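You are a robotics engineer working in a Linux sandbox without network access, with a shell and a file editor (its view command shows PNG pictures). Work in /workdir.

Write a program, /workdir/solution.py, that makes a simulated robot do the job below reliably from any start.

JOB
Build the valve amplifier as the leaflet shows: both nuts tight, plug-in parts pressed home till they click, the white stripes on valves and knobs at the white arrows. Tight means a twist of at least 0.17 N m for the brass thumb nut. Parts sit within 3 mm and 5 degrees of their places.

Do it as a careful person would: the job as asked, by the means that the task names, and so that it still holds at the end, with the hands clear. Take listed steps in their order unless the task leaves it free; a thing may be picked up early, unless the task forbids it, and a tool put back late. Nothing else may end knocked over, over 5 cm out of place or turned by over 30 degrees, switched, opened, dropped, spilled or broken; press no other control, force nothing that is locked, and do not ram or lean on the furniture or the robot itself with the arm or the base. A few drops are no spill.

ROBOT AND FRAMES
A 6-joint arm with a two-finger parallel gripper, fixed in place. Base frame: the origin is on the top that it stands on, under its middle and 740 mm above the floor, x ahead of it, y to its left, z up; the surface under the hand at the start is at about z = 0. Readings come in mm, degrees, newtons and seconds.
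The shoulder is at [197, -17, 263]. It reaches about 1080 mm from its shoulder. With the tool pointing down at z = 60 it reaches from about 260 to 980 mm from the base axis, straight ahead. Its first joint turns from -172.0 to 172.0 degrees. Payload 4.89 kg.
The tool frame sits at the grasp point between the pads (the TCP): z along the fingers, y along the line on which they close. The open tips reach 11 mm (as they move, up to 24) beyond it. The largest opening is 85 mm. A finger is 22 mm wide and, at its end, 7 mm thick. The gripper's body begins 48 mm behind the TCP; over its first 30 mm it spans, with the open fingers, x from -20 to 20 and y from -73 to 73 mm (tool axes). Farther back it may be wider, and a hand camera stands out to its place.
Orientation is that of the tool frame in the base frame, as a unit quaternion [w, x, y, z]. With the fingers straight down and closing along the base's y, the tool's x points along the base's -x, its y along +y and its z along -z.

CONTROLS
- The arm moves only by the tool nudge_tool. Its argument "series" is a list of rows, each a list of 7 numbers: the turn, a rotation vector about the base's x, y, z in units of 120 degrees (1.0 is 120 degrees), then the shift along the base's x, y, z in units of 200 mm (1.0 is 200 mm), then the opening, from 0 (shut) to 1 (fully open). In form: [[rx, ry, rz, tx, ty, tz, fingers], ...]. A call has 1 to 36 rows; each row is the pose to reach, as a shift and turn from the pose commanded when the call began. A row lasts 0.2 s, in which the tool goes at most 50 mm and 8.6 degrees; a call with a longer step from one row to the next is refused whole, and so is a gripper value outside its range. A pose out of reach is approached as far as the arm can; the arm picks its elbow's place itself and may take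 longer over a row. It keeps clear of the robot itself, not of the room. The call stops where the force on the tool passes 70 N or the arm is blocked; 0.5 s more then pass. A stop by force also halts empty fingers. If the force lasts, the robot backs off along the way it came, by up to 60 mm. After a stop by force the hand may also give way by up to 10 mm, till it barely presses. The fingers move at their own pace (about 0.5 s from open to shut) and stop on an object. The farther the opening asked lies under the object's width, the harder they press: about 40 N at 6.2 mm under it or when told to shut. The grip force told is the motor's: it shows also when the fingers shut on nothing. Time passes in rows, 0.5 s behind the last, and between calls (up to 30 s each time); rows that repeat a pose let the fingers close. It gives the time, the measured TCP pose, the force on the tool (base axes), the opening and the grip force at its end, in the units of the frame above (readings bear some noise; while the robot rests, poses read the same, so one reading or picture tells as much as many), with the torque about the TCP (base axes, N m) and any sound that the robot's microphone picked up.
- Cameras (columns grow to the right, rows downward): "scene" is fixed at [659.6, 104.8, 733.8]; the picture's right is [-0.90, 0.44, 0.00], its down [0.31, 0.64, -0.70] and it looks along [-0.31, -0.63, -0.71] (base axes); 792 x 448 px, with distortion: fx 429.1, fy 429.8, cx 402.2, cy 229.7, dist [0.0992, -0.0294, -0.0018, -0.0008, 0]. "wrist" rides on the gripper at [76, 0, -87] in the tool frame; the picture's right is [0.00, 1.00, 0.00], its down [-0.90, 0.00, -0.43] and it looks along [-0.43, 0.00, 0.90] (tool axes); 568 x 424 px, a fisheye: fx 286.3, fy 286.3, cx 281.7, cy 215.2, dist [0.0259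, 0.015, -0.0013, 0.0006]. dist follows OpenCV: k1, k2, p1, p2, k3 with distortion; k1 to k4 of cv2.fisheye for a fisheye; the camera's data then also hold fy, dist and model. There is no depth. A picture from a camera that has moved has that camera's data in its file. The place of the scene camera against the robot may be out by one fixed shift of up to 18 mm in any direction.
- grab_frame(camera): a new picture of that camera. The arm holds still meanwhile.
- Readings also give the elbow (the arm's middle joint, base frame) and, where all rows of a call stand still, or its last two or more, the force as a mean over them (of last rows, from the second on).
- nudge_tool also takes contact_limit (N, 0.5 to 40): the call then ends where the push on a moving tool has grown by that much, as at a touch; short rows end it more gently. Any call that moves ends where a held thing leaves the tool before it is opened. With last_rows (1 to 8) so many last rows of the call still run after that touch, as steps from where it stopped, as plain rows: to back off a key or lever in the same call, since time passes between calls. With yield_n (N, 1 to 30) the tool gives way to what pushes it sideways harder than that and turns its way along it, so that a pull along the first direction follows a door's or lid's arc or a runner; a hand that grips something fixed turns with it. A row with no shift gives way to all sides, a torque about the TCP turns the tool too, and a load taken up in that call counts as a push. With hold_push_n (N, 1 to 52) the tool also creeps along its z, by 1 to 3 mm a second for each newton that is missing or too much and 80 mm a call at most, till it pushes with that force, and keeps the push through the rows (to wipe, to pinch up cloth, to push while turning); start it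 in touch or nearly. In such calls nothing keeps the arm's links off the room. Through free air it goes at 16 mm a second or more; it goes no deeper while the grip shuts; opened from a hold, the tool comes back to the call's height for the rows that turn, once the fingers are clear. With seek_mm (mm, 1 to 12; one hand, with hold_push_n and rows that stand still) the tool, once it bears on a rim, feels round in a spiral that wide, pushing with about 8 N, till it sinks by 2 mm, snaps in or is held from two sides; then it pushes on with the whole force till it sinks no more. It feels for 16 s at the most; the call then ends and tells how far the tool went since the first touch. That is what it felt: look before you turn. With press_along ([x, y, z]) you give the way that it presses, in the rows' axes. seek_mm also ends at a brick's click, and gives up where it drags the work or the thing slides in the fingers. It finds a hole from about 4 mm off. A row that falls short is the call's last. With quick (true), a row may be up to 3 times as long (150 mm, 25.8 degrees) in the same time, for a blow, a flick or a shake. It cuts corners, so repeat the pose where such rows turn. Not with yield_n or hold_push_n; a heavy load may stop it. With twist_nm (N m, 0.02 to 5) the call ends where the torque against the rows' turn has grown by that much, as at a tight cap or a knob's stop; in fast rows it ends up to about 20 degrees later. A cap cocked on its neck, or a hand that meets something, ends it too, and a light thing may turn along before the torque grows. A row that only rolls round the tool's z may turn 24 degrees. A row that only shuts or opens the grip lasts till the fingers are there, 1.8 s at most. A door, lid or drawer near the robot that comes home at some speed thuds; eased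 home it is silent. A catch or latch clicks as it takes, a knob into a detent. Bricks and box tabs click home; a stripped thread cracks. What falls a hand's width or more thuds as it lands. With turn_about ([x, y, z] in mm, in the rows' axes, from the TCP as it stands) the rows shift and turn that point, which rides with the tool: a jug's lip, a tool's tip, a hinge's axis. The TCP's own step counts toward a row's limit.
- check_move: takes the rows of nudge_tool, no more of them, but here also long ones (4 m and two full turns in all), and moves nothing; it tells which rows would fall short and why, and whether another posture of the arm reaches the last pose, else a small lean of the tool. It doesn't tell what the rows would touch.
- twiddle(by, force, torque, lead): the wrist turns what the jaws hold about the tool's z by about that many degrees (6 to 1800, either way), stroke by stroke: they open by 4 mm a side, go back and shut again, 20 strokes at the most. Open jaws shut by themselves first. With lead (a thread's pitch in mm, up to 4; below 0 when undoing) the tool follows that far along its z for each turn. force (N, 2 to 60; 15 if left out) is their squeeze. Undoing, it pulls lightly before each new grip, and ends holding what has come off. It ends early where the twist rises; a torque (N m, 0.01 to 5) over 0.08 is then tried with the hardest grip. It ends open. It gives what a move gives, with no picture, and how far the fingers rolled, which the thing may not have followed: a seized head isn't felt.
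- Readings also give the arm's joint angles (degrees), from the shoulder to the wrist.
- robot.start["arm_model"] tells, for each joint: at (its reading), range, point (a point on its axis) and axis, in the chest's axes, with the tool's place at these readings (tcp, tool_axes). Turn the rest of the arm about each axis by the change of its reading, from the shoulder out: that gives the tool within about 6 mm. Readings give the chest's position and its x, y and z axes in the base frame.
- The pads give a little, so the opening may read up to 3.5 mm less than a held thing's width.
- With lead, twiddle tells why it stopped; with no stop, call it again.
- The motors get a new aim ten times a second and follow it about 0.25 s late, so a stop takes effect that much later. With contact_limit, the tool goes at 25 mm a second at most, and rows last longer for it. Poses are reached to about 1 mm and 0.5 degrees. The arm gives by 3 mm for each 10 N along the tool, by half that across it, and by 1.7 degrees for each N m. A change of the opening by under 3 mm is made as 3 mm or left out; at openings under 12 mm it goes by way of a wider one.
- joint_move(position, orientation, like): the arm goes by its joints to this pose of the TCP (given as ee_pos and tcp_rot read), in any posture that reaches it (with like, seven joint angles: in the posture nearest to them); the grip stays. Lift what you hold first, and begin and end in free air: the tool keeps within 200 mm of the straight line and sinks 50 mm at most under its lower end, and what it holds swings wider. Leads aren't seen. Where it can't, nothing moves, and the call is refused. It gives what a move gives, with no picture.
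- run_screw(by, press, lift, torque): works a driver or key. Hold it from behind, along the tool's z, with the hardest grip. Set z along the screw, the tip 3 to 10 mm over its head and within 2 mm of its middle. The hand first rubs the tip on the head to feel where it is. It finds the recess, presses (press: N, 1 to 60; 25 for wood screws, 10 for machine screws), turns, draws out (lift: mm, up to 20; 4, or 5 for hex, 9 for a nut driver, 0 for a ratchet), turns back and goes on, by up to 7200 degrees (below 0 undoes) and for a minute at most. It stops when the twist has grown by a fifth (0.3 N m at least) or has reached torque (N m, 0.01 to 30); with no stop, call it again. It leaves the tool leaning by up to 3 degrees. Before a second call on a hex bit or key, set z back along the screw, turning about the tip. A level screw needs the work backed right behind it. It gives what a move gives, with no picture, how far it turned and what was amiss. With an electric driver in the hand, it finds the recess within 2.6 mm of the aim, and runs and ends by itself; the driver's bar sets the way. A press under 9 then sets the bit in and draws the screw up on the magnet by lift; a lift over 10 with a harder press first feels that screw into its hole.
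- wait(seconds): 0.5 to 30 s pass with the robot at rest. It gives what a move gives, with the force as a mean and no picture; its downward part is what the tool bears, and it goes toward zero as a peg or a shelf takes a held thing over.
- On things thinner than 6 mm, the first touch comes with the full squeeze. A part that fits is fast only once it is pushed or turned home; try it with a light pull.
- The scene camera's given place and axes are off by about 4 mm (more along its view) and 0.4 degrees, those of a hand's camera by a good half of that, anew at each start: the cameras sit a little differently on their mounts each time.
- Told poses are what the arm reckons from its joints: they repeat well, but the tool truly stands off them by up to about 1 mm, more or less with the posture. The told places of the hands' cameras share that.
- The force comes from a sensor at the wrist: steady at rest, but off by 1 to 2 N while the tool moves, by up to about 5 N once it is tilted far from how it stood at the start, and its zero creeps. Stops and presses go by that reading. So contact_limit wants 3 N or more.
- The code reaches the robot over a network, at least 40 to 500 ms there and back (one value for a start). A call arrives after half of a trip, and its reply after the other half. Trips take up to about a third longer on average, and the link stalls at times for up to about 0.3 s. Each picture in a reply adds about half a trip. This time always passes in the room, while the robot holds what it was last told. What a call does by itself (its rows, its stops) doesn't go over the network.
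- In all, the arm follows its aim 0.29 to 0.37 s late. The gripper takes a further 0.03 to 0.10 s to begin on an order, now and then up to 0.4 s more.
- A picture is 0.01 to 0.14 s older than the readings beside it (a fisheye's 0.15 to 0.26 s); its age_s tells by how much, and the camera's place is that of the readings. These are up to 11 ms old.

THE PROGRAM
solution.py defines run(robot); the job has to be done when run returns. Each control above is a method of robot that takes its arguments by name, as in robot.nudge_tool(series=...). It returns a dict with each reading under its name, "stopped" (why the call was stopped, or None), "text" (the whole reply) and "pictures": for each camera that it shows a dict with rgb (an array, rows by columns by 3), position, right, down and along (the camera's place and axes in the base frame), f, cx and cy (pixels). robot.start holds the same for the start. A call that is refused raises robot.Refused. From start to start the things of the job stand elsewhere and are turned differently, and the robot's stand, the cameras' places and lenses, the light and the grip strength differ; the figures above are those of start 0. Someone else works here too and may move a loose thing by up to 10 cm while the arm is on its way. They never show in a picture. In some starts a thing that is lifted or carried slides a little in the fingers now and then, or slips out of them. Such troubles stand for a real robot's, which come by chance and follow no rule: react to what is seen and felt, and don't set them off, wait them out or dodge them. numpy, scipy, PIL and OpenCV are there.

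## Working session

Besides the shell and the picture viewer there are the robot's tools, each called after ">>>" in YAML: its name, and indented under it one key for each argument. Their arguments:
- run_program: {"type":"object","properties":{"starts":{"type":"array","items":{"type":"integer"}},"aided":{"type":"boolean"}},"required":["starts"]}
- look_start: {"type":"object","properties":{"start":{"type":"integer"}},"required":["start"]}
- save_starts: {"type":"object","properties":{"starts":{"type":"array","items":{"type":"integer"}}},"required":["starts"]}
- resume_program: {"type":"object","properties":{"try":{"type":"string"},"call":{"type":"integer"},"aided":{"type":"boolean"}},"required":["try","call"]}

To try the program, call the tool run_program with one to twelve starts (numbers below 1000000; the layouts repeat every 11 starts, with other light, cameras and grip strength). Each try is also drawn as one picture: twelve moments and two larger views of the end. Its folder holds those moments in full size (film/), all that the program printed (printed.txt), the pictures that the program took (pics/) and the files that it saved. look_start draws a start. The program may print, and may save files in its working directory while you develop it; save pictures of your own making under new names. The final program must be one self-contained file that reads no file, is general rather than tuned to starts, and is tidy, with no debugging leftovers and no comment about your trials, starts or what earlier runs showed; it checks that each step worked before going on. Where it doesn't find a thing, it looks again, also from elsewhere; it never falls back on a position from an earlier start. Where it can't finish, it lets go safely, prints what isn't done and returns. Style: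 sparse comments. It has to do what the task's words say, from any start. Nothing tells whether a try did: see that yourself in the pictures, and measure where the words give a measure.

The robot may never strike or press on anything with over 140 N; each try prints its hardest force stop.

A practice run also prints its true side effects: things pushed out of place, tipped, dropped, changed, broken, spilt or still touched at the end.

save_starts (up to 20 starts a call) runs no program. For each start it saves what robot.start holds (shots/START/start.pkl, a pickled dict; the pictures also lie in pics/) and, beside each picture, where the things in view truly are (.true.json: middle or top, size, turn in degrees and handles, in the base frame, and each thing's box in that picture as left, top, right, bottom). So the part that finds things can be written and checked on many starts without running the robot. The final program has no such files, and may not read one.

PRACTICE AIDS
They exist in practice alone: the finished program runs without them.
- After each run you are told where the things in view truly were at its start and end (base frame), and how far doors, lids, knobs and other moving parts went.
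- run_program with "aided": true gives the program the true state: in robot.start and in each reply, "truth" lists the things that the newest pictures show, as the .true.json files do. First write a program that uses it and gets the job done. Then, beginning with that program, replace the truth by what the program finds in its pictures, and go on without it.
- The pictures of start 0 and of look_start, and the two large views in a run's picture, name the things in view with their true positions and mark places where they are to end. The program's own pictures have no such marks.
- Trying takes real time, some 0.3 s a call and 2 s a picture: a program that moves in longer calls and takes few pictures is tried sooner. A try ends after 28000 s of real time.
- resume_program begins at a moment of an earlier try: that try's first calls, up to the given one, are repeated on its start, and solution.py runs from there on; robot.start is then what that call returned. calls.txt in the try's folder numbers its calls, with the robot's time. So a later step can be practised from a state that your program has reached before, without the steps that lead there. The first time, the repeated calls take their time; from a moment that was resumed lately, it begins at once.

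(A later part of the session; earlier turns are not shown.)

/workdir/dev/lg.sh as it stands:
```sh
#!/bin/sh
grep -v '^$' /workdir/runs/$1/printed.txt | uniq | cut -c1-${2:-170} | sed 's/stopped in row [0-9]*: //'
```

```bash
cd /workdir; cat /tmp/p.py; for k in 13 3 8 10; do echo "== $k"; dev/lg.sh 015_start$k 1500 | grep ' stock ' | cut -c1-20; dev/lg.sh 015_start$k 160 | grep -E ' (local|hold) ' | awk '{print}' | sed 's/<\(.....\) \[[^]]*\] s[0-9.]*/\1/' | tr -s ' ' | cut -d' ' -f3- | paste - - - | head -9; done
```

```text
exec(open('/workdir/dev/lib.py').read())
class R: pass
for k in map(int,sys.argv[1:]):
    st,V,T=survey(k); F=chassis_of(k); B=Bench(F,V); r=R(); r.start=st; arm=Arm(r)
    B.parts=[Part([q for q in STEPS if q.name==n][0],f,a) for n,f,a in pickle.load(open(f'/tmp/parts{k}.pkl','rb'))]
    print('L',k); rng=np.random.default_rng(k)
    for kind in STEPS:
        for spot in kind.seats:
            P=[p for p in B.parts if p.kind is kind]
            if not P: continue
            p=P[0]; t0=time.time()
            if kind.stripe and p.upright: p.stripe=heading(rng.uniform(0,360))
            vp=viewpoint(arm,B.obstacles(p),p.middle,46 if kind.domed else 27,190); t1=time.time()
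            seat=B.chassis@Frame(spot,turn(Z,-90.0)); a=plan_direct(arm,B,p,seat) if p.upright else (np.inf,None); s=f'{kind.name[:6]} {p.middle.round()} d={a[0]:.1f}'+(f' p{a[1].pitch}' if a[1] else '')
            if a[0]>7:
                b=plan_staging(arm,B,p); s+=f' STAGE {b[0]:.1f}'+(f' {b[1].rows} g{b[1].gap} tilt{between((p.frame@b[1].tools).axis,-Z):.0f} {clearance((p.frame@b[1].tools)[None],b[1].opening,B.obstacles(p)).ravel().round()}' if b[1] else '')
            if a[0]>7: print('  ',s,f'{time.time()-t1:.1f}s')
            B.parts.remove(p); B.fitted.append(Part(kind,seat.p))
== 13
44s #30 stock 17 <ri
98s #45 stock 18 <ri
local [-0.38 0.26 0. ] 0.71 0.93	hold ring T[-0. -0.1 0.4]> change [ 0.01 0.13 -0. ]	local [-0.59 0.11 -0. ] 0.69 0.94
local [ 0.22 -0.29 -0. ] 0.38 0.86	hold ring T[-0.5 0.5 -0.2]> change [-0.31 0.07 0. ]	local [ 0.29 -0.58 -0. ] 0.66 0.82
local [-0.26 -0.01 -0. ] 0.29 0.91	hold clamp T[-0.3 0.1 0.4]> change [-0.14 -0.06 0. ]	local [ 0.05 -0.1 0. ] 0.11 0.91
hold clamp T[-2.5 3. 0.7]> change [-0.17 -0.03 0. ]	local [0.36 0.54 0.13] 0.68 0.90	hold clamp T[ 0.5 -0.3 0.5]> change [ 0.09 -0.11 -0. ]
local [ 0.97 -0.16 0.36] 1.06 0.84	local [-0.83 -0.39 -0. ] 0.95 0.87	hold thumb T[-0.2 -0.2 1. ]> change [ 0.19 0.21 -0. ]
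local [-0.94 -0.36 0. ] 1.00 0.87	local [1.07 0.2 0. ] 1.07 0.87	hold thumb T[-0.9 0.1 -0.3]> change [-0.02 0.07 0. ]
local [ 0.7 -0.19 -0. ] 0.72 0.84		
== 3
36s #30 stock 17 <ri
85s #44 stock 17 <ri
110s #58 stock 17 <r
local [ 0.43 -0.05 0. ] 0.44 0.88	hold ring T[ 0.8 -0.1 -0.5]> change [0.28 0.1 0. ]	local [ 0.1 -0.12 0. ] 0.14 0.81
hold ring T[ 0.2 -0. 0.5]> change [ 0.21 -0.24 0. ]	local [ 0.44 0.23 -0. ] 0.55 0.85	hold ring T[-0. -0. 0.5]> change [0.03 0.19 0. ]
local [ 0.05 0.22 -0. ] 0.27 0.84	local [ 0.09 -0.18 -0. ] 0.19 0.86	hold clamp T[ 0.6 0.2 -0.3]> change [ 0.1 -0. 0. ]
local [ 0.1 -0.21 -0. ] 0.23 0.81	local [ 0.49 -0.99 0. ] 1.09 0.88	hold clamp T[-0.4 -0.1 0.1]> change [-0.06 -0.15 -0. ]
local [-0.27 0.26 0. ] 0.39 0.84	local [ 0.27 -0.25 -0. ] 0.35 0.87	hold thumb T[ 1.1 -2.2 0.1] t1> change [ 0.55 -0.87 0. ]
local [ 0.21 -0.33 0. ] 0.38 0.84		
== 8
39s #30 stock 18 <ri
local [ 0.19 0.4 -0. ] 0.45 0.91	hold ring T[-0.7 0.7 -0.7] t1> change [-0. 0. -1.7]	local [0.43 0.28 0. ] 0.51 0.92
local [ 0.12 -0.1 0. ] 0.15 0.85	hold ring T[ 0.5 -0.7 -0.1]> change [ 0.08 -0.07 0. ]	local [ 0.26 -0.05 0. ] 0.27 0.79
local [0.16 0.09 0. ] 0.19 0.89	hold clamp T[ 0.1 -0.5 0.8]> change [ 0.2 -0.06 -0. ]	local [0.4 0.48 0. ] 0.63 0.88
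local [ 0.14 -0.82 -0. ] 0.84 0.84	hold clamp T[-0.4 0.2 0.5]> change [-0.12 0.06 0. ]	local [ 0.29 -0.13 0. ] 0.34 0.82
local [ 0.22 0.1 -0. ] 0.24 0.90	hold thumb T[-0.4 0.1 0.1] t1> change [0.2 0.16 0. ]	local [0.67 0.07 0. ] 0.68 0.89
local [ 0.65 -0.33 -0. ] 0.67 0.86	hold thumb T[0.5 0.1 0.6] t1> change [ 0.25 0.03 -0. ]	local [ 0.4 0.18 -0. ] 0.44 0.81
local [0.81 0.12 0. ] 0.80 0.94	hold fuse > change [-0. 0. -5.69]	local [ 1.24 0.23 -0. ] 1.25 0.84
local [0.35 1.11 0. ] 1.19 0.94	hold capac T[-0.3 -0.1 -0.1]> change [-0.1 0.15 0. ]	local [0.35 0.32 0. ] 0.47 0.88
local [-0.16 -0.06 0.06] 0.17 0.86	hold capac T[-0.4 -0.4 -0.4]> change [ 0.17 -0.05 -0. ]	local [-0.11 0.12 0.04] 0.14 0.70
== 10
44s #31 stock 18 <ri
local [0.24 0.34 0. ] 0.41 0.89	hold ring T[ 0.6 0.5 -0.3]> change [0.07 0.18 0. ]	local [ 0.44 0.33 -0. ] 0.55 0.86
local [ 0.37 -0.07 -0. ] 0.39 0.81	hold ring T[ 0.3 -0.1 -0.2]> change [ 0.08 -0.1 0. ]	local [ 0.32 -0.04 0. ] 0.33 0.76
local [ 0.36 -0.16 0. ] 0.40 0.90	hold clamp T[ 0.5 -0.3 0.3]> change [0.18 0.11 0. ]	local [ 0.54 -0.05 -0. ] 0.55 0.88
hold clamp T[ 0.2 0.2 -0. ] t1> change [ 0.07 -0.18 0. ]	local [ 0.29 -0.06 0. ] 0.33 0.83	hold clamp T[ 0.5 -0.3 0.3]> change [0.15 0.09 0. ]
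local [ 0.25 -0.09 -0. ] 0.28 0.78	local [ 0.3 -0.2 0. ] 0.37 0.90	hold thumb T[ 0.5 -0.3 0.4]> change [ 0.25 0.15 -0. ]
local [ 0.37 -0.05 -0. ] 0.37 0.88	hold thumb T[-0.2 0.8 -0. ] t1> change [0.22 0.51 0. ]	local [0.69 0.08 0. ] 0.69 0.82
hold thumb T[ 0. -0. 0.4] t1> change [ 0.2 -0.24 -0. ]	local [ 0.27 -0.21 0. ] 0.33 0.79	local [ 0.34 -0.09 0. ] 0.36 0.87
hold fuse > change [ 0.09 0.18 -0. ]	local [ 0.68 -0.31 -0. ] 0.75 0.71	local [ 0.85 0.05 -0. ] 0.90 0.90
hold capac T[ 0.7 -0.1 0. ]> change [ 0.21 -0.07 0. ]	local [ 0.74 0.26 -0. ] 0.79 0.84	local [0.32 0.28 0. ] 0.42 0.90
```

```bash
cd /workdir; ls; wc -l src/* dev/*; cat mk.sh; ls runs | tail -20
```

```text
dev
mk.sh
pics
runs
shots
solution.py
src
start0
   140 src/a_geo.py
    83 src/b_kin.py
   135 src/c_arm.py
    90 src/d_view.py
    98 src/e_chassis.py
   108 src/f_kinds.py
    39 src/g_colour.py
   139 src/h_bench.py
   233 src/i_find.py
    70 src/j_measure.py
   198 src/k_plan.py
   379 src/m_job.py
    25 dev/ba0.py
    43 dev/ba1.py
    19 dev/ba2.py
    51 dev/base.py
     1 dev/cal0.npy
     8 dev/chassis.pkl
    49 dev/exp.py
    29 dev/geo.py
    14 dev/kin.py
     2 dev/lg.sh
    49 dev/lib.py
   310 dev/m_job_v1.py
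    12 dev/mont.py
    13 dev/orc.py
    32 dev/orc2.py
    27 dev/orc3.py
    16 dev/t1.py
    20 dev/t2.py
    12 dev/t3.py
    34 dev/t4.py
    27 dev/t5.py
    21 dev/t6.py
    19 dev/x_profile.py
    17 dev/z_calib.py
    36 dev/z_dev.py
    39 dev/z_survey_test.py
  2637 total
#!/bin/sh
cd /workdir
if [ "$1" = final ]; then cat src/[a-y]_*.py | grep -v '#dbg$' > solution.py; else cat src/[a-y]_*.py dev/z_dev.py > solution.py; fi
python3 -c "import solution" && wc -l solution.py
010_start2
010_start3
010_start4
010_start5
010_start6
010_start7
010_start8
010_start9
011_start2
011_start3
011_start6
011_start7
012_start0
012_start1
013_start0
014_start0
015_start10
015_start13
015_start3
015_start8
```

```bash
cd /workdir; cat src/a_geo.py src/b_kin.py src/c_arm.py
```

```text
"""Builds the valve amplifier in the order of its leaflet."""
from contextlib import suppress

import cv2
import numpy as np
from scipy import ndimage
from scipy.optimize import least_squares
from scipy.spatial.transform import Rotation

X, Y, Z = np.eye(3)


# ---------------------------------------------------------------- geometry

def norm(v):
    return np.linalg.norm(v, axis=-1)


def unit(v):
    v = np.asarray(v, float)
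    return v / (norm(v)[..., None] + 1e-12)


def dot(a, b):
    return (a * b).sum(-1)


def wrap(degrees):
    return (degrees + 180) % 360 - 180


def heading(degrees):
    a = np.radians(degrees)
    return np.stack([np.cos(a), np.sin(a), 0 * a], -1)


def bearing(v):
    return np.degrees(np.arctan2(v[..., 1], v[..., 0]))


def between(a, b):
    return np.degrees(np.arccos(np.clip(dot(a, b), -1, 1)))


def turn(axis, degrees):
    vector = np.radians(degrees)[..., None] * axis
    return Rotation.from_rotvec(vector.reshape(-1, 3)).as_matrix().reshape(vector.shape[:-1] + (3, 3))


def swing(a, b):
    """The smallest rotation that takes direction a to b."""
    axis = np.cross(a, b)
    return turn(unit(axis) if norm(axis) > 1e-9 else X, between(a, b))


def rotvec(R):
    return Rotation.from_matrix(R).as_rotvec(degrees=True)


def apply(R, v):
    return (R @ np.asarray(v, float)[..., None])[..., 0]


def downward(yaw, pitch=0.0):
    """Tool axes with the camera on the side `yaw`; pitch tips the fingers toward that side."""
    return turn(Z, yaw) @ np.diag([1.0, -1.0, -1.0]) @ turn(Y, pitch)


def grid(*axes):
    return [a.ravel() for a in np.meshgrid(*[np.asarray(a, float) for a in axes], indexing='ij')]


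class Frame:
    """One or many rigid poses."""

    def __init__(self, p, R=np.eye(3)):
        self.p, self.R = np.asarray(p, float), np.asarray(R, float)

    def __matmul__(self, other):
        return Frame(self.p + apply(self.R, other.p), self.R @ other.R)

    def __getitem__(self, i):
        return Frame(self.p[i], self.R[i])

    def inverse(self):
        back = np.swapaxes(self.R, -1, -2)
        return Frame(-apply(back, self.p), back)

    def shifted(self, by):
        p = self.p + by
        return Frame(p, np.broadcast_to(self.R, p.shape[:-1] + (3, 3)))

    def world(self, points):
        return np.asarray(points, float) @ np.swapaxes(self.R, -1, -2) + (self.p if self.p.ndim == 1 else self.p[..., None, :])

    def local(self, points):
        return (points - self.p) @ self.R

    @property
    def axis(self):
        return self.R[..., 2]


class Box:
    def __init__(self, frame, low, high):
        self.frame, self.middle, self.half = frame, np.add(low, high) / 2, np.subtract(high, low) / 2

    def distance(self, points):
        d = np.abs(self.frame.local(points) - self.middle) - self.half
        return norm(np.maximum(d, 0)) + np.minimum(d.max(-1), 0)

    def hit_by(self, origin, rays):
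        start, way = self.frame.local(origin) - self.middle, rays @ self.frame.R + 1e-9
        a, b = (-self.half - start) / way, (self.half - start) / way
        enter, leave = np.minimum(a, b).max(-1), np.maximum(a, b).min(-1)
        return np.where((enter < leave) & (enter > 0), enter, np.inf)


class Drum:
    def __init__(self, frame, radius, low, high):
        self.frame, self.radius, self.middle, self.half = frame, radius, (low + high) / 2, (high - low) / 2

    def distance(self, points):
        q = self.frame.local(points)
        a, b = np.hypot(q[..., 0], q[..., 1]) - self.radius, np.abs(q[..., 2] - self.middle) - self.half
        return np.hypot(np.maximum(a, 0), np.maximum(b, 0)) + np.minimum(np.maximum(a, b), 0)


class Walls:
    """Whatever lies outside the convex hull of some circles (x, y, radius) that are known to be in the room."""

    def __init__(self, circles):
        circles = np.array(circles, float)
        self.normals = heading(np.arange(0, 360, 20.0))
        self.limits = (circles[:, :2] @ self.normals[:, :2].T + circles[:, 2:]).max(0)

    def distance(self, points):
        return (self.limits - points @ self.normals.T).min(-1)


# ---------------------------------------------------------------- the arm's shape

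SHOULDER = np.array([60.0, 0.0, 262.9])
UPPER_ARM, FOREARM, WRIST, HAND = 425.0, 392.0, 100.0, 242.0
JOINT_RANGE = np.array([[-168, 168], [-10, 110], [9, 162], [-64, 271], [12, 168], [-172, 172]], float)
PEDESTAL = Box(Frame([0, 0, 0]), (-130, -215, 0), (148, 132, 105))
POST = Drum(Frame([-95, -168, 0]), 38, 0, 1200)
COLUMN = Drum(Frame([60, 0, 0]), 80, 0, 350)
CAMERA = Frame([75.7, 0, -88.3], np.array([[0, 1, 0], [-0.902, 0, -0.4317], [-0.4317, 0, 0.902]]).T)


def joints(tool):
    """Joint angles for tool poses, elbow up and wrist down."""
    t, x = tool.R[..., 2], tool.R[..., 0]
    centre = tool.p - HAND * t - SHOULDER
    q1 = np.arctan2(centre[..., 1], centre[..., 0]) - np.arcsin(np.clip(134 / norm(centre[..., :2]), -1, 1))
    out = heading(np.degrees(q1))
    lean = np.arctan2(-dot(t, out), -t[..., 2])
    link = np.cos(lean)[..., None] * out - np.sin(lean)[..., None] * Z
    a, b = dot(centre - WRIST * link, out), (centre - WRIST * link)[..., 2]
    q3 = np.arccos(np.clip((a * a + b * b - UPPER_ARM ** 2 - FOREARM ** 2) / (2 * UPPER_ARM * FOREARM), -1, 1))
    q2 = np.arctan2(a, b) - np.arctan2(FOREARM * np.sin(q3), UPPER_ARM + FOREARM * np.cos(q3))
    q5 = np.arccos(np.clip(dot(t, np.cross(Z, out)), -1, 1))
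    q6 = np.arctan2(dot(x, np.cross(link, t)), -dot(x, link))
    return np.degrees(np.stack([q1, q2, q3, q2 + q3 - lean, q5, q6], -1))


def skeleton(q):
    """Tool poses for joint angles, with the elbow, the three wrist points and the sideways direction."""
    _, q2, q3, q4, q5, q6 = np.moveaxis(np.radians(q)[..., None], -2, 0)
    out = heading(q[..., 0])
    side, lean = np.cross(Z, out), q2 + q3 - q4
    elbow = SHOULDER + UPPER_ARM * (np.sin(q2) * out + np.cos(q2) * Z)
    first = elbow + FOREARM * (np.sin(q2 + q3) * out + np.cos(q2 + q3) * Z) + 7 * side
    link = np.cos(lean) * out - np.sin(lean) * Z
    second = first + 127 * side
    third = second + WRIST * link
    t = np.sin(q5) * (-np.cos(lean) * Z - np.sin(lean) * out) + np.cos(q5) * side
    x = -np.cos(q6) * link + np.sin(q6) * np.cross(link, t)
    return Frame(third + HAND * t, np.stack([x, np.cross(t, x), t], -1)), elbow, first, second, third, side


def tip_reach(opening):
    return np.interp(opening, [0, 12, 25, 40, 55, 70, 85], [23.8, 24.3, 23.9, 22.6, 19.8, 16.2, 10.8])


def hand_balls(opening):
    """The hand as balls (x, y, z, radius) in the tool frame."""
    tip, y = tip_reach(opening), opening / 2
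    half = [(x, y + 3.5, tip - z, 3.5) for x in (-7.5, 0, 7.5) for z in (3.5, 10, 17, 24, 31)]
    half += [(x, y + 0.5, tip - 0.5, 0.5) for x in (-10.5, 10.5)] + [(x, y + 6.5, tip - 0.5, 0.5) for x in (-10.5, 10.5)]
    half += [(x, y + 10.5, tip - z, 3.5) for x in (-4, 4) for z in (17, 24, 31)]
    half += [(x, y + out, tip - z, 7) for x in (-6, 6) for out, z in ((8, 42), (17, 49), (25.5, 51))]
    knuckle = np.array([55 + opening / 12, -64 - opening * 0.27])
    half += [(x, *(knuckle * k + np.array([y + 25.5, tip - 51]) * (1 - k)), 8) for x in (-4, 4) for k in (0.25, 0.5, 0.75, 1)]
    half += [(x, (y + 8) * (1 - k) + 13 * k, (tip - 45) * (1 - k) - 78 * k, 7) for x in (-12, 12) for k in (0.1, 0.4)]
    half += [(x, out, -63, 15) for x in (-8, 8) for out in (6, 22)] + [(0, 42, -80, 13), (82, 10, -101, 19), (55, 8, -112, 16)]
    body = [(0, 0, -z, 41) for z in (110, 135, 165, 200)]
    return np.array(half + [(x, -y, z, r) for x, y, z, r in half] + body)


def clearance(tool, opening, obstacles, load=None):
    """For each pose: the room left by the obstacles, the room left by the robot itself, and the hand's lowest point."""
    q = joints(tool)
    reached, elbow, first, second, third, side = skeleton(q)
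    balls = hand_balls(opening) if load is None else np.vstack([hand_balls(opening), load])
    hand, size = tool.world(balls[:, :3]), balls[:, 3]
    wrist = np.stack([first, (first + second) / 2, second, (second + third) / 2, third], 1)
    links = np.stack([elbow + 138 * side] + [elbow + (first - elbow) * k for k in np.arange(0, 0.9, 0.14)], 1)
    arm, girth = np.concatenate([wrist, links], 1), np.array([70, 70, 70, 56, 56, 64, 64] + [54] * 6)

    def gap(things, centres, radii):
        return (np.min([thing.distance(centres) for thing in things], 0) - radii).min(-1)

    bulky = np.concatenate([hand[:, size > 15], wrist[:, 2:]], 1) - (SHOULDER + 138 * side)[:, None]
    way = unit(elbow - SHOULDER)[:, None]
    off = norm(bulky - np.clip(dot(bulky, way), 0, UPPER_ARM)[..., None] * way) - np.r_[size[size > 15], girth[2:5]]
    room = gap([PEDESTAL, *obstacles], np.concatenate([hand, arm], 1), np.r_[size, girth])
    ease = np.min([gap([POST, COLUMN], hand, size), gap([POST], arm, girth), gap([COLUMN], wrist, girth[:5]), off.min(-1) - 70], 0)
    inside = ((q > JOINT_RANGE[:, 0]) & (q < JOINT_RANGE[:, 1])).all(-1) & (norm(reached.p - tool.p) < 1)
    return np.array([room, np.where(inside, ease, -99.0), (hand[..., 2] - size).min(-1)])


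# ---------------------------------------------------------------- moving

class Setback(Exception):
    """A step didn't work; it may be tried again."""


class Arm:
    def __init__(self, robot):
        self.robot, self.asked, self.load, self.heard, self.failed = robot, 85.0, None, '', []
        self.note(robot.start)

    def note(self, reading):
        w, x, y, z = reading['tcp_rot']
        self.pose = Frame(reading['ee_pos'], Rotation.from_quat([x, y, z, w]).as_matrix())
        self.opening, self.force = reading['opening'], np.array(reading['contact_force'], float)
        self.stopped, self.text = reading['stopped'], reading['text']
        self.heard += str(reading.get('heard') or '')

    def order(self, control, **arguments):
        try:
            reading = getattr(self.robot, control)(**arguments)
        except self.robot.Refused as refusal:
            raise Setback(f'a move was refused ({refusal})') from refusal
        self.note(reading)
        return reading

    def send(self, turns, shifts, **options):
        rows = np.column_stack([np.divide(turns, 120), np.divide(shifts, 200), np.full(len(turns), self.asked / 85)])
        self.order('nudge_tool', series=rows.tolist(), **options)

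    def line(self, goal, step=45, rest=1, **options):
        way, twist = goal.p - self.pose.p, rotvec(goal.R @ self.pose.R.T)
        n = int(np.clip(np.ceil(max(norm(way) / step, norm(twist) / 8)), 1, 36 - rest))
        share = np.minimum(np.arange(1, n + 1 + rest) / n, 1)[:, None]
        self.send(twist * share, way * share, **options)

    def arrive(self, goal, within=5):
        if norm(self.pose.p - goal.p) > within:
            self.failed.append(goal)
            raise Setback(f'the arm fell short ({self.stopped or "out of reach"})')

    def settle(self, goal):
        for _ in range(2):
            if norm(goal.p - self.pose.p) > 0.3 or norm(rotvec(goal.R @ self.pose.R.T)) > 0.4:
                self.line(goal)

    def feel(self, goal, force, step=4):
        """Moves toward the goal till it meets that force; gives the distance left."""
        way = unit(goal.p - self.pose.p)
        self.line(goal, step, contact_limit=force)
        return (goal.p - self.pose.p) @ way

    def relax(self):
        if norm(self.force) > 5:
            self.line(self.pose.shifted(self.force * [0.1, 0.1, 0.3]))

    def grip(self, opening):
        self.asked = float(np.clip(opening, 0, 85))
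        self.line(self.pose, rest=2)

    def route(self, goal, obstacles):
        """Poses, one a row, from here to the goal by way of raised poses where the direct way is too tight."""
        ends = [joints(self.pose), joints(goal)]
        opening = self.asked if self.load is None else self.opening

        def room(poses):
            return clearance(poses, opening, obstacles, self.load)

        def raised(q, pose, height):
            out = heading(q[0])
            straight = Frame([*pose.p[:2], max(height, pose.p[2])], pose.R)
            reach = np.clip(dot(pose.p - SHOULDER, out), 430, 760)
            level = Frame((SHOULDER + reach * out + 134 * np.cross(Z, out)) * [1, 1, 0] + height * Z, downward(q[0] + 180 - q[5]))
            return [joints(f) for f in (straight, level) if room(f[None]).min() > 0]

        vias = [[[]] + [[q] for height in (240, 330, 430) for q in raised(end, pose, height)] for end, pose in zip(ends, (self.pose, goal))]
        ways = [np.array([ends[0], *a, *b, ends[1]]) for a in vias[0] for b in vias[1]]
        ways.sort(key=lambda way: norm(np.diff(skeleton(way)[0].p, axis=0)).sum() + 20 * len(way))
        at_ends = room(skeleton(np.array(ends))[0])
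        best = (-np.inf, None)
        for way in ways:
            poses = skeleton(np.concatenate([self.spread(a, b) for a, b in zip(way, way[1:])]))[0]
            wanted = np.minimum(*[at_ends[:, i, None] - 4 + 0.15 * norm(poses.p - end.p) for i, end in enumerate((self.pose, goal))])
            spare = (room(poses) - np.minimum(wanted, [[18], [5], [18]])).min()
            best = max(best, (spare, poses), key=lambda entry: entry[0])
            if spare >= 0:
                break
        if best[0] < -12:
            self.failed.append(goal)
            raise Setback('no free way for the arm')
        return best[1]

    @staticmethod
    def spread(a, b):
        poses = skeleton(np.linspace(a, b, 41))[0]
        cost = np.maximum(norm(np.diff(poses.p, axis=0)) / 42, norm(rotvec(poses.R[1:] @ np.swapaxes(poses.R[:-1], 1, 2))) / 7.8)
        run = np.r_[0, np.cumsum(cost + 1e-6)]
        share = np.interp(np.linspace(0, run[-1], int(np.ceil(run[-1])) + 1)[1:], run, np.linspace(0, 1, 41))
        return a + (b - a) * share[:, None]

    def travel(self, goal, obstacles):
        poses, done = self.route(goal, obstacles), 0
        while done < len(poses.p):
            left = len(poses.p) - done
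            rows = list(range(done, done + (left if left <= 21 else 18)))
            done = rows[-1] + 1
            part = poses[rows + rows[-1:]]
            self.send(rotvec(part.R @ self.pose.R.T), part.p - self.pose.p)
            self.arrive(part[-1], 6)

    def reaches(self, poses, obstacles):
        """Asks whether the arm could travel to the first of these poses and go on through the others."""
        try:
            way = self.route(poses[0], obstacles)
        except Setback:
            return False
        poses = [way[i] for i in range(0, len(way.p), 1 + len(way.p) // 24)] + poses
        turns = [np.zeros(3)]
        for pose in poses:
            short = rotvec(pose.R @ self.pose.R.T)
            turns.append(min((short, short - 360 * unit(short)), key=lambda twist: norm(twist - turns[-1])))
        rows = [[*twist / 120, *(pose.p - self.pose.p) / 200, self.asked / 85] for twist, pose in zip(turns[1:], poses)]
        with suppress(self.robot.Refused):
            return 'would fall short' not in self.robot.check_move(series=rows)['text']
        return True

    def shunned(self, poses):
        """How often a move to about these poses has failed."""
        return sum(((norm(poses.p - pose.p) < 40) * (0.35 * (poses.axis @ pose.axis > 0.993) + 0.65 * (dot(poses.R, pose.R).sum(-1) > 2.94))
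                    for pose in self.failed), np.zeros(len(poses.p)))

    def look(self):
        return View(self.robot.grab_frame(camera='wrist')['pictures']['wrist'], self.pose, self.opening)
```

```bash
cd /workdir; cat src/d_view.py src/e_chassis.py src/f_kinds.py
```

```text
# ---------------------------------------------------------------- pictures

class View:
    """A picture with its camera. `mount` is the correction that all pictures of the hand's camera share."""
    mount = np.zeros(6)

    def __init__(self, picture, tool=None, opening=85.0):
        self.rgb, self.tool, self.opening = np.asarray(picture['rgb'])[..., :3], tool, opening
        u, _, v = np.linalg.svd(np.array([picture['right'], picture['down'], picture['along']], float).T)
        self.told = Frame(picture['position'], u @ v)
        self.K = np.array([[picture['f'], 0, picture['cx']], [0, picture['fy'], picture['cy']], [0, 0, 1.0]])
        self.dist, self.fisheye = np.array(picture['dist'], float), picture['model'] == 'fisheye'
        self.image = self.rgb.astype(np.float32)
        self.smooth = cv2.GaussianBlur(self.image, (0, 0), 0.6)
        self.free = self.unhidden()

    def unhidden(self):
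        """1 where neither the hand nor the lens's rim hides the room."""
        free = np.zeros(self.rgb.shape[:2], np.uint8)
        free[3:-3, 3:-3] = 1
        if self.fisheye:
            rows, cols = np.indices(free.shape)
            free[np.hypot(cols - self.K[0, 2], rows - self.K[1, 2]) > 1.09 * self.K[0, 0]] = 0
        if self.tool is not None:
            for *centre, radius in hand_balls(self.opening):
                if centre[2] > -85:
                    centre = self.tool.world(centre)
                    size = self.K[0, 0] * np.arcsin(min(radius / norm(centre - self.eye.p), 1))
                    cv2.circle(free, np.round(self.project(centre)).astype(int).tolist(), int(size * 1.1 + 4), 0, -1)
        return free.astype(np.float32)

    @property
    def eye(self):
        if not self.fisheye:
            return self.told
        return self.told @ Frame(View.mount[:3], Rotation.from_rotvec(View.mount[3:], degrees=True).as_matrix())

    def project(self, points):
        c, k = self.eye.local(points), self.dist
        if self.fisheye:
            r = np.hypot(c[..., 0], c[..., 1]) + 1e-9
            t = np.arctan2(r, c[..., 2])
            s = t * t
            xy = c[..., :2] * (t * (1 + s * (k[0] + s * (k[1] + s * (k[2] + s * k[3])))) / r)[..., None]
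        else:
            a, b = np.clip(np.moveaxis(c[..., :2] / np.maximum(c[..., 2:], 1), -1, 0), -1.3, 1.3)
            s = a * a + b * b
            gain = 1 + s * (k[0] + s * (k[1] + s * k[4]))
            xy = np.stack([a * gain + 2 * k[2] * a * b + k[3] * (s + 2 * a * a),
                           b * gain + 2 * k[3] * a * b + k[2] * (s + 2 * b * b)], -1)
        return xy * self.K[[0, 1], [0, 1]] + self.K[:2, 2]

    def rays(self, pixels):
        undo = cv2.fisheye.undistortPoints if self.fisheye else cv2.undistortPoints
        flat = undo(np.asarray(pixels, float).reshape(-1, 1, 2), self.K, self.dist).reshape(-1, 2)
        return unit(np.c_[flat, np.ones(len(flat))] @ self.eye.R.T).reshape(np.shape(pixels)[:-1] + (3,))


def sample(image, pixels):
    """Bilinear values of an image at pixels; zero outside it."""
    flat = np.asarray(pixels, np.float32).reshape(-1, 2)
    padded = np.zeros((-(-len(flat) // 512) * 512, 2), np.float32)
    padded[:len(flat)] = flat
    values = cv2.remap(image, padded.reshape(-1, 512, 2), None, cv2.INTER_LINEAR)
    return values.reshape(len(padded), -1)[:len(flat)].reshape(np.shape(pixels)[:-1] + image.shape[2:])


def find_edges(view, points, tangents, reach, signed=False):
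    """The plainest step across each edge, if signed only from bright to dark: pixels, normals, and which were found."""
    pixels = view.project(points)
    along = unit(view.project(points + 0.1 * tangents) - pixels)
    normals = along[:, ::-1] * [-1, 1]
    steps = np.arange(-reach - 0.75, reach + 0.76, 0.25)
    profile = np.mean([sample(view.smooth, (pixels + k * along)[:, None] + steps[:, None] * normals[:, None]) for k in (-0.7, 0.7)], 0)
    profile = ndimage.gaussian_filter1d(profile, 1.5, axis=1)
    before, after = profile[:, :-4], profile[:, 4:]
    fall = before.min(-1) - after.min(-1) if signed else norm(before - after)
    k, i = (fall * (1 - 0.5 * (steps[2:-2] / reach) ** 2 * (not signed)))[:, 1:-1].argmax(1) + 1, np.arange(len(points))
    a, b, c = fall[i, k - 1], fall[i, k], fall[i, k + 1]
    nudge = 0.125 * (a - c) / np.minimum(a - 2 * b + c, -1e-6)
    found = (b > (8 if signed else 5)) & (np.abs(nudge) < 0.4) & (sample(view.free, pixels) > 0.99)
    return pixels + (steps[k + 2] + nudge)[:, None] * normals, normals, found


def aimed(target, yaw, pitch, distance):
    """Tool poses from which the camera sees the target at that distance, above the fingers."""
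    R = downward(yaw, pitch)
    return Frame(target - apply(R, CAMERA.p + np.multiply.outer(distance, CAMERA.R @ turn(X, 6.0) @ Z)), R)


# ---------------------------------------------------------------- the chassis

SOCKETS = np.array([(0, 0, 73), (72, -10, 73), (-72, -10, 73), (40, -62, 67), (-40, -62, 67)], float)


def spot_chassis(views):
    """The rough pose of the chassis, by the pattern of its five white sockets."""
    cell, reach = 2.5, 1000
    ticks = np.arange(-reach, reach, cell)
    plane = np.stack([*np.meshgrid(ticks, ticks), np.full((len(ticks),) * 2, 69.0)], -1)
    r = np.hypot(*np.mgrid[-14:15, -14:15]) * cell
    ring, around = [(k / k.sum()).astype(np.float32) for k in ((r > 9) & (r < 17), (r > 24) & (r < 33))]
    best = (0.0, None)
    for view in views:
        top = sample(view.image.min(-1) + 25, view.project(plane))
        seen = cv2.erode(np.uint8(top > 24), np.ones((25, 25), np.uint8))
        top = np.log(top + 1)
        white = np.tanh(np.maximum(cv2.filter2D(top, -1, ring) - cv2.filter2D(top, -1, around), 0) / 0.7) * seen
        rows, cols = np.nonzero(white > 0.4)
        if not len(rows):
            continue
        for yaw in np.arange(0, 360, 2.0):
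            offsets = (SOCKETS @ turn(Z, yaw).T)[:, :2] / cell
            for lead in offsets[[0, 3]]:
                origins = np.c_[cols, rows] - lead
                scores = sample(white, origins[:, None] + offsets).mean(-1)
                i = scores.argmax()
                if scores[i] > best[0]:
                    best = (scores[i], Frame([*(origins[i] * cell - reach), 0], turn(Z, yaw)))
    return best[1]


# Rims on the chassis: x, y, z, radius, and whether the bright side is the inner one.
RIMS = np.array([(*s, r, sign) for s in SOCKETS[:3] for r, sign in ((18.7, 1), (10.45, -1))]
                + [(*s, r, sign) for s in SOCKETS[3:] for r, sign in ((16.16, 1), (6.85, -1))]
                + [(x, 58, 70, r, sign) for x in (-43, 43) for r, sign in ((15.9, 1), (13, -1))])
PLAIN_RIMS = 0.5


def fit_chassis(chassis, views, reaches, calibrate=False, covers=()):
    """Fits the chassis to its rims, and with them the camera's mount. Also gives the share of rims that then fit."""
    ring = heading(np.arange(0, 360, 10.0))
    points = (RIMS[:, None, :3] + RIMS[:, None, 3:4] * ring).reshape(-1, 3)
    outward = (RIMS[:, None, 4:] * ring).reshape(-1, 3)
    state = np.r_[chassis.p[:2], bearing(chassis.R[:, 0]), View.mount if calibrate else []]

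    def posed(state):
        if calibrate:
            View.mount = state[3:]
        return Frame([*state[:2], 0], turn(Z, state[2]))

    def misfit(state):
        frame = posed(state)
        return np.concatenate([dot(view.project(frame.world(p)) - pixels, normals) for view, p, pixels, normals in edges]
                              + [state[3:6] * 0.1, state[6:]])

    for reach in reaches:
        frame, edges, total = posed(state), [], 0
        for view in views:
            world = frame.world(points)
            pixels, normals, found = find_edges(view, world, np.cross(Z, outward @ frame.R.T), reach, signed=True)
            in_sight = sample(view.free, view.project(world)) > 0.99
            for cover in covers:
                line = world + unit(view.eye.p - world) * np.arange(0, 140, 7.0)[:, None, None]
                in_sight &= cover.distance(line).min(0) > 1
            found &= in_sight
            total += in_sight.sum()
            edges.append((view, points[found], pixels[found], normals[found]))
        if total < 60:
            return chassis, None
        fit = least_squares(misfit, state, loss='cauchy', f_scale=0.12 * reach + 0.1, max_nfev=12)
        state = fit.x
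    return posed(state), (np.abs(fit.fun[:len(fit.fun) - len(state) + 3]) < 0.8).sum() / total


def find_chassis(views, guess, calibrate=False, fitted=()):
    """The chassis in views of the whole table, or None. `fitted` are the parts on it as it stood at the guess."""
    views = sorted(views, key=lambda view: between(unit(guess.p - view.eye.p), view.eye.axis))
    for group in (views[:4], views[4:8], views[8:]):
        chassis = spot_chassis(group)
        if chassis:
            covers = [solid for part in fitted for solid in part.moved(chassis @ guess.inverse()).solids()]
            chassis, _ = fit_chassis(chassis, views, (5, 3), covers=covers)
            chassis, share = fit_chassis(chassis, views, (3, 2, 1.5), calibrate, covers)
            log('find chassis', chassis.p, share)  #dbg
            if (share or 0) > PLAIN_RIMS - 0.1:
                return chassis
            if calibrate:
                View.mount = np.zeros(6)
    return None


def fittings(chassis):
    drums = [(x, y, z, radius) for x, y, z, radius, sign in RIMS if sign > 0] + [(0, 64, 74, 9)]
    drums += [(side * x, y, z, radius) for side in (-1, 1) for x, y, z, radius in ((105, 50, 103, 3), (105, 50, 80, 8), (115, -60, 74, 3))]
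    return [Drum(chassis @ Frame([x, y, 0]), radius, 0, z) for x, y, z, radius in drums]


# ---------------------------------------------------------------- the parts

class Kind:
    """A round part, measured from its foot up.

    drums: (radius, low, high, colour), the last one perhaps domed. rims, stripe: circles (radius, height) that show as
    edges, and that the white stripe crosses. seats: places of the foot on the chassis. mouth: how far above its seat it
    first meets the chassis. tips: height of the fingertips on it. nest: height of the foot in the foam.
    """

    def __init__(self, name, drums, rims, seats, mouth, tips, face=(), domed=False, stripe=(), nest=None, clicks=False):
        self.name, self.drums, self.face, self.domed, self.stripe, self.nest = name, drums, face, domed, stripe, nest
        self.rims, self.seats, self.mouth, self.tips, self.clicks = np.array(rims, float), np.array(seats, float), mouth, tips, clicks
        self.radius = max(drum[0] for drum in drums)
        self.length = drums[-1][2] + domed * drums[-1][0]
        self.width = 2 * max(r for r, _, high, _ in drums if high > tips)
        self.skin = self.shown = None

    def within(self, points, margin):
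        r, z = np.hypot(points[..., 0], points[..., 1]), points[..., 2]
        inside = np.any([(r < radius - margin) & (z > low + margin) & (z < high - margin) for radius, low, high, _ in self.drums], 0)
        radius, _, high, _ = self.drums[-1]
        return inside | self.domed & (np.hypot(r, z - high) < radius - margin)

    def hidden(self, points, eye):
        return self.within(points + unit(eye - points) * np.arange(1.0, 80, 1.5)[:, None, None], 0.25).any(0)

    def prepare(self):
        """For views from every 6 degrees off the axis: points spread over what shows, their colours, and which edges show."""
        self.skin, self.shown = [], []
        steps = np.linspace(-1, 1, 61)
        for angle in np.radians(np.arange(0.5, 181, 6)):
            sight, across = np.array([np.sin(angle), 0, np.cos(angle)]), np.array([np.cos(angle), 0, -np.sin(angle)])
            a, b = grid(steps * (self.radius * abs(sight[2]) + self.length / 2 * abs(sight[0])), steps[::2] * self.radius)
            depth = np.arange(1, -1, -0.01)[:, None, None] * np.hypot(self.length / 2, self.radius)
            path = self.length / 2 * Z + a[:, None] * across + b[:, None] * Y + depth * sight
            inside = self.within(path, 0)
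            points = path[inside.argmax(0), np.arange(len(a))][inside.any(0)]
            colours = np.full(len(points), self.drums[-1][3])
            for _, low, high, colour in self.drums:
                colours[(points[:, 2] >= low) & (points[:, 2] <= high)] = colour
            on_face = (points[:, 2] > self.length - 0.8) | (points[:, 2] < 0.8)
            for radius, colour in self.face:
                colours[on_face & (norm(points[:, :2]) < radius)] = colour
            keep = np.nonzero(colours != OPEN)[0]
            keep = keep[(np.arange(96) * 0.618034 % 1 * len(keep)).astype(int)]
            self.skin.append((points[keep], colours[keep]))
            eye = self.length / 2 * Z + 220 * sight
            points, _, real = self.outline(eye[None])
            self.shown.append(real[0] & ~self.hidden(points[0], eye))
        self.skin, self.shown = [np.array(column) for column in zip(*self.skin)], np.array(self.shown)

    def outline(self, eyes, count=24):
        """Edge points and their tangents in the part's frame, for eyes in its x-z plane."""
        ring = heading((np.arange(count) + 0.5) * 360 / count)
        points = [np.broadcast_to(r * ring + z * Z, (len(eyes), count, 3)) for r, z in self.rims]
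        tangents = [np.broadcast_to(np.cross(Z, ring), (len(eyes), count, 3))] * len(points)
        for radius, low, high, colour in self.drums:
            if high - low > 12 and colour != OPEN:
                heights = np.arange(low + 2, high - 1, 96 / count)[:, None] * Z
                angle = np.degrees(np.arccos(np.minimum(radius / np.maximum(eyes[:, :1], 1e-3), 1)))
                points += [radius * heading(side * angle) + heights for side in (1, -1)]
                tangents += [np.broadcast_to(Z, points[-1].shape)] * 2
        real = [np.broadcast_to(eyes[:, :1] > 2 * self.radius if t.ndim and t[0, 0, 2] else True, t.shape[:2]) for t in tangents]
        if self.domed:
            radius, _, high, _ = self.drums[-1]
            sight = unit(eyes - high * Z)[:, None]
            spokes = ring[:, :1] * np.cross(Y, sight) + ring[:, 1:2] * Y
            points.append(high * Z + radius * (spokes + sight * radius / norm(eyes - high * Z)[:, None, None]))
            tangents.append(np.cross(sight, spokes))
            real.append(spokes[..., 2] > -0.2)
        return [np.concatenate(column, 1) for column in (points, tangents, real)]


OPEN, TABLE, SHADE, FOAM, BLACK, GLASS, STEEL, ORANGE, BAND, BRASS, RED, BLUE, GREEN, RUST, WHITE = range(-1, 14)

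TRANSFORMER = Kind('ring transformer', [(28, 0, 7.5, ORANGE), (28, 7.5, 20.4, BAND), (28, 20.4, 28, ORANGE)],
                   [(28, 28), (28, 20.4), (28, 7.5), (28, 0)], [(105, 50, 58), (-105, 50, 58)], 45, 6, face=[(9, OPEN)])
PLATE = Kind('clamp plate', [(22.2, 0, 1.6, STEEL), (10.6, 1.6, 11, STEEL)], [(22.2, 1.5), (11, 11), (3.1, 11)],
             [(105, 50, 86), (-105, 50, 86)], 17, 3.4, face=[(3, BLACK)])
NUT = Kind('thumb nut', [(8, 0, 3.8, BRASS), (12.5, 3.8, 14, BRASS)], [(12.6, 14), (12.3, 3.8), (2.9, 14)],
           [(105, 50, 97), (-105, 50, 97)], 6, 4, face=[(3, OPEN)])
FUSE = Kind('fuse carrier', [(3, 0, 14.5, OPEN), (7.9, 14.5, 27.8, GREEN)], [(7.9, 27.8), (7.7, 14.5)], [(0, 64, 59.5)], 14.5, 16.5,
            nest=4, clicks=True)
CAPACITOR = Kind('capacitor', [(12.4, 0, 45, BLUE)], [(12.4, 45.2), (10.3, 45.2), (12.1, 0.3)], [(43, 58, 58), (-43, 58, 58)], 12, 21,
                 face=[(10.3, STEEL)], clicks=True)
RECTIFIER = Kind('rectifier', [(9, 0, 14, OPEN), (16, 14, 32, RUST), (14.4, 32, 90, GLASS)], [(15.9, 14.3), (16, 32)],
                 [(0, 0, 59)], 14, 62, domed=True, stripe=[(16, 18), (16, 22), (16, 26)], nest=6, clicks=True)
POWER = Kind('power valve', [(9, 0, 14, OPEN), (16, 14, 32, BLACK), (14.3, 32, 78, GLASS)], [(15.9, 14.3), (16, 32)],
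             [(72, -10, 59), (-72, -10, 59)], 14, 54, domed=True, stripe=RECTIFIER.stripe, nest=6, clicks=True)
DRIVER = Kind('driver valve', [(5, 0, 7, OPEN), (10.4, 7, 46.6, GLASS)], [(10.4, 7.5)], [(40, -62, 60), (-40, -62, 60)], 7, 27,
              domed=True, nest=13, clicks=True)
RING = Kind('damper ring', [(15.5, 0, 12, RED)], [(15.5, 12), (11.1, 12), (15.4, 0.2)], [(40, -62, 67), (-40, -62, 67)], 50, 2,
            face=[(11, OPEN)])
KNOB = Kind('knob', [(13.9, 0, 18, BLACK)], [(13.9, 17.8), (13.9, 0)], [(115, -60, 61), (-115, -60, 61)], 13, 4.5,
            stripe=[(7, 18), (9.5, 18), (12, 18)], clicks=True)
STEPS = [TRANSFORMER, PLATE, NUT, FUSE, CAPACITOR, RECTIFIER, POWER, DRIVER, RING, KNOB]


def facing(kind, feet, axes, eye):
    """Frames of parts with their x toward the eye, the eye in them, and the index of that view."""
    height = dot(eye - feet, axes)
    side = eye - feet - height[:, None] * axes + 1e-3
    u = unit(side)
    index = np.round(np.degrees(np.arctan2(norm(side), height - kind.length / 2)) / 6).astype(int)
    return Frame(feet, np.stack([u, np.cross(axes, u), axes], -1)), np.c_[norm(side), 0 * height, height], index
```

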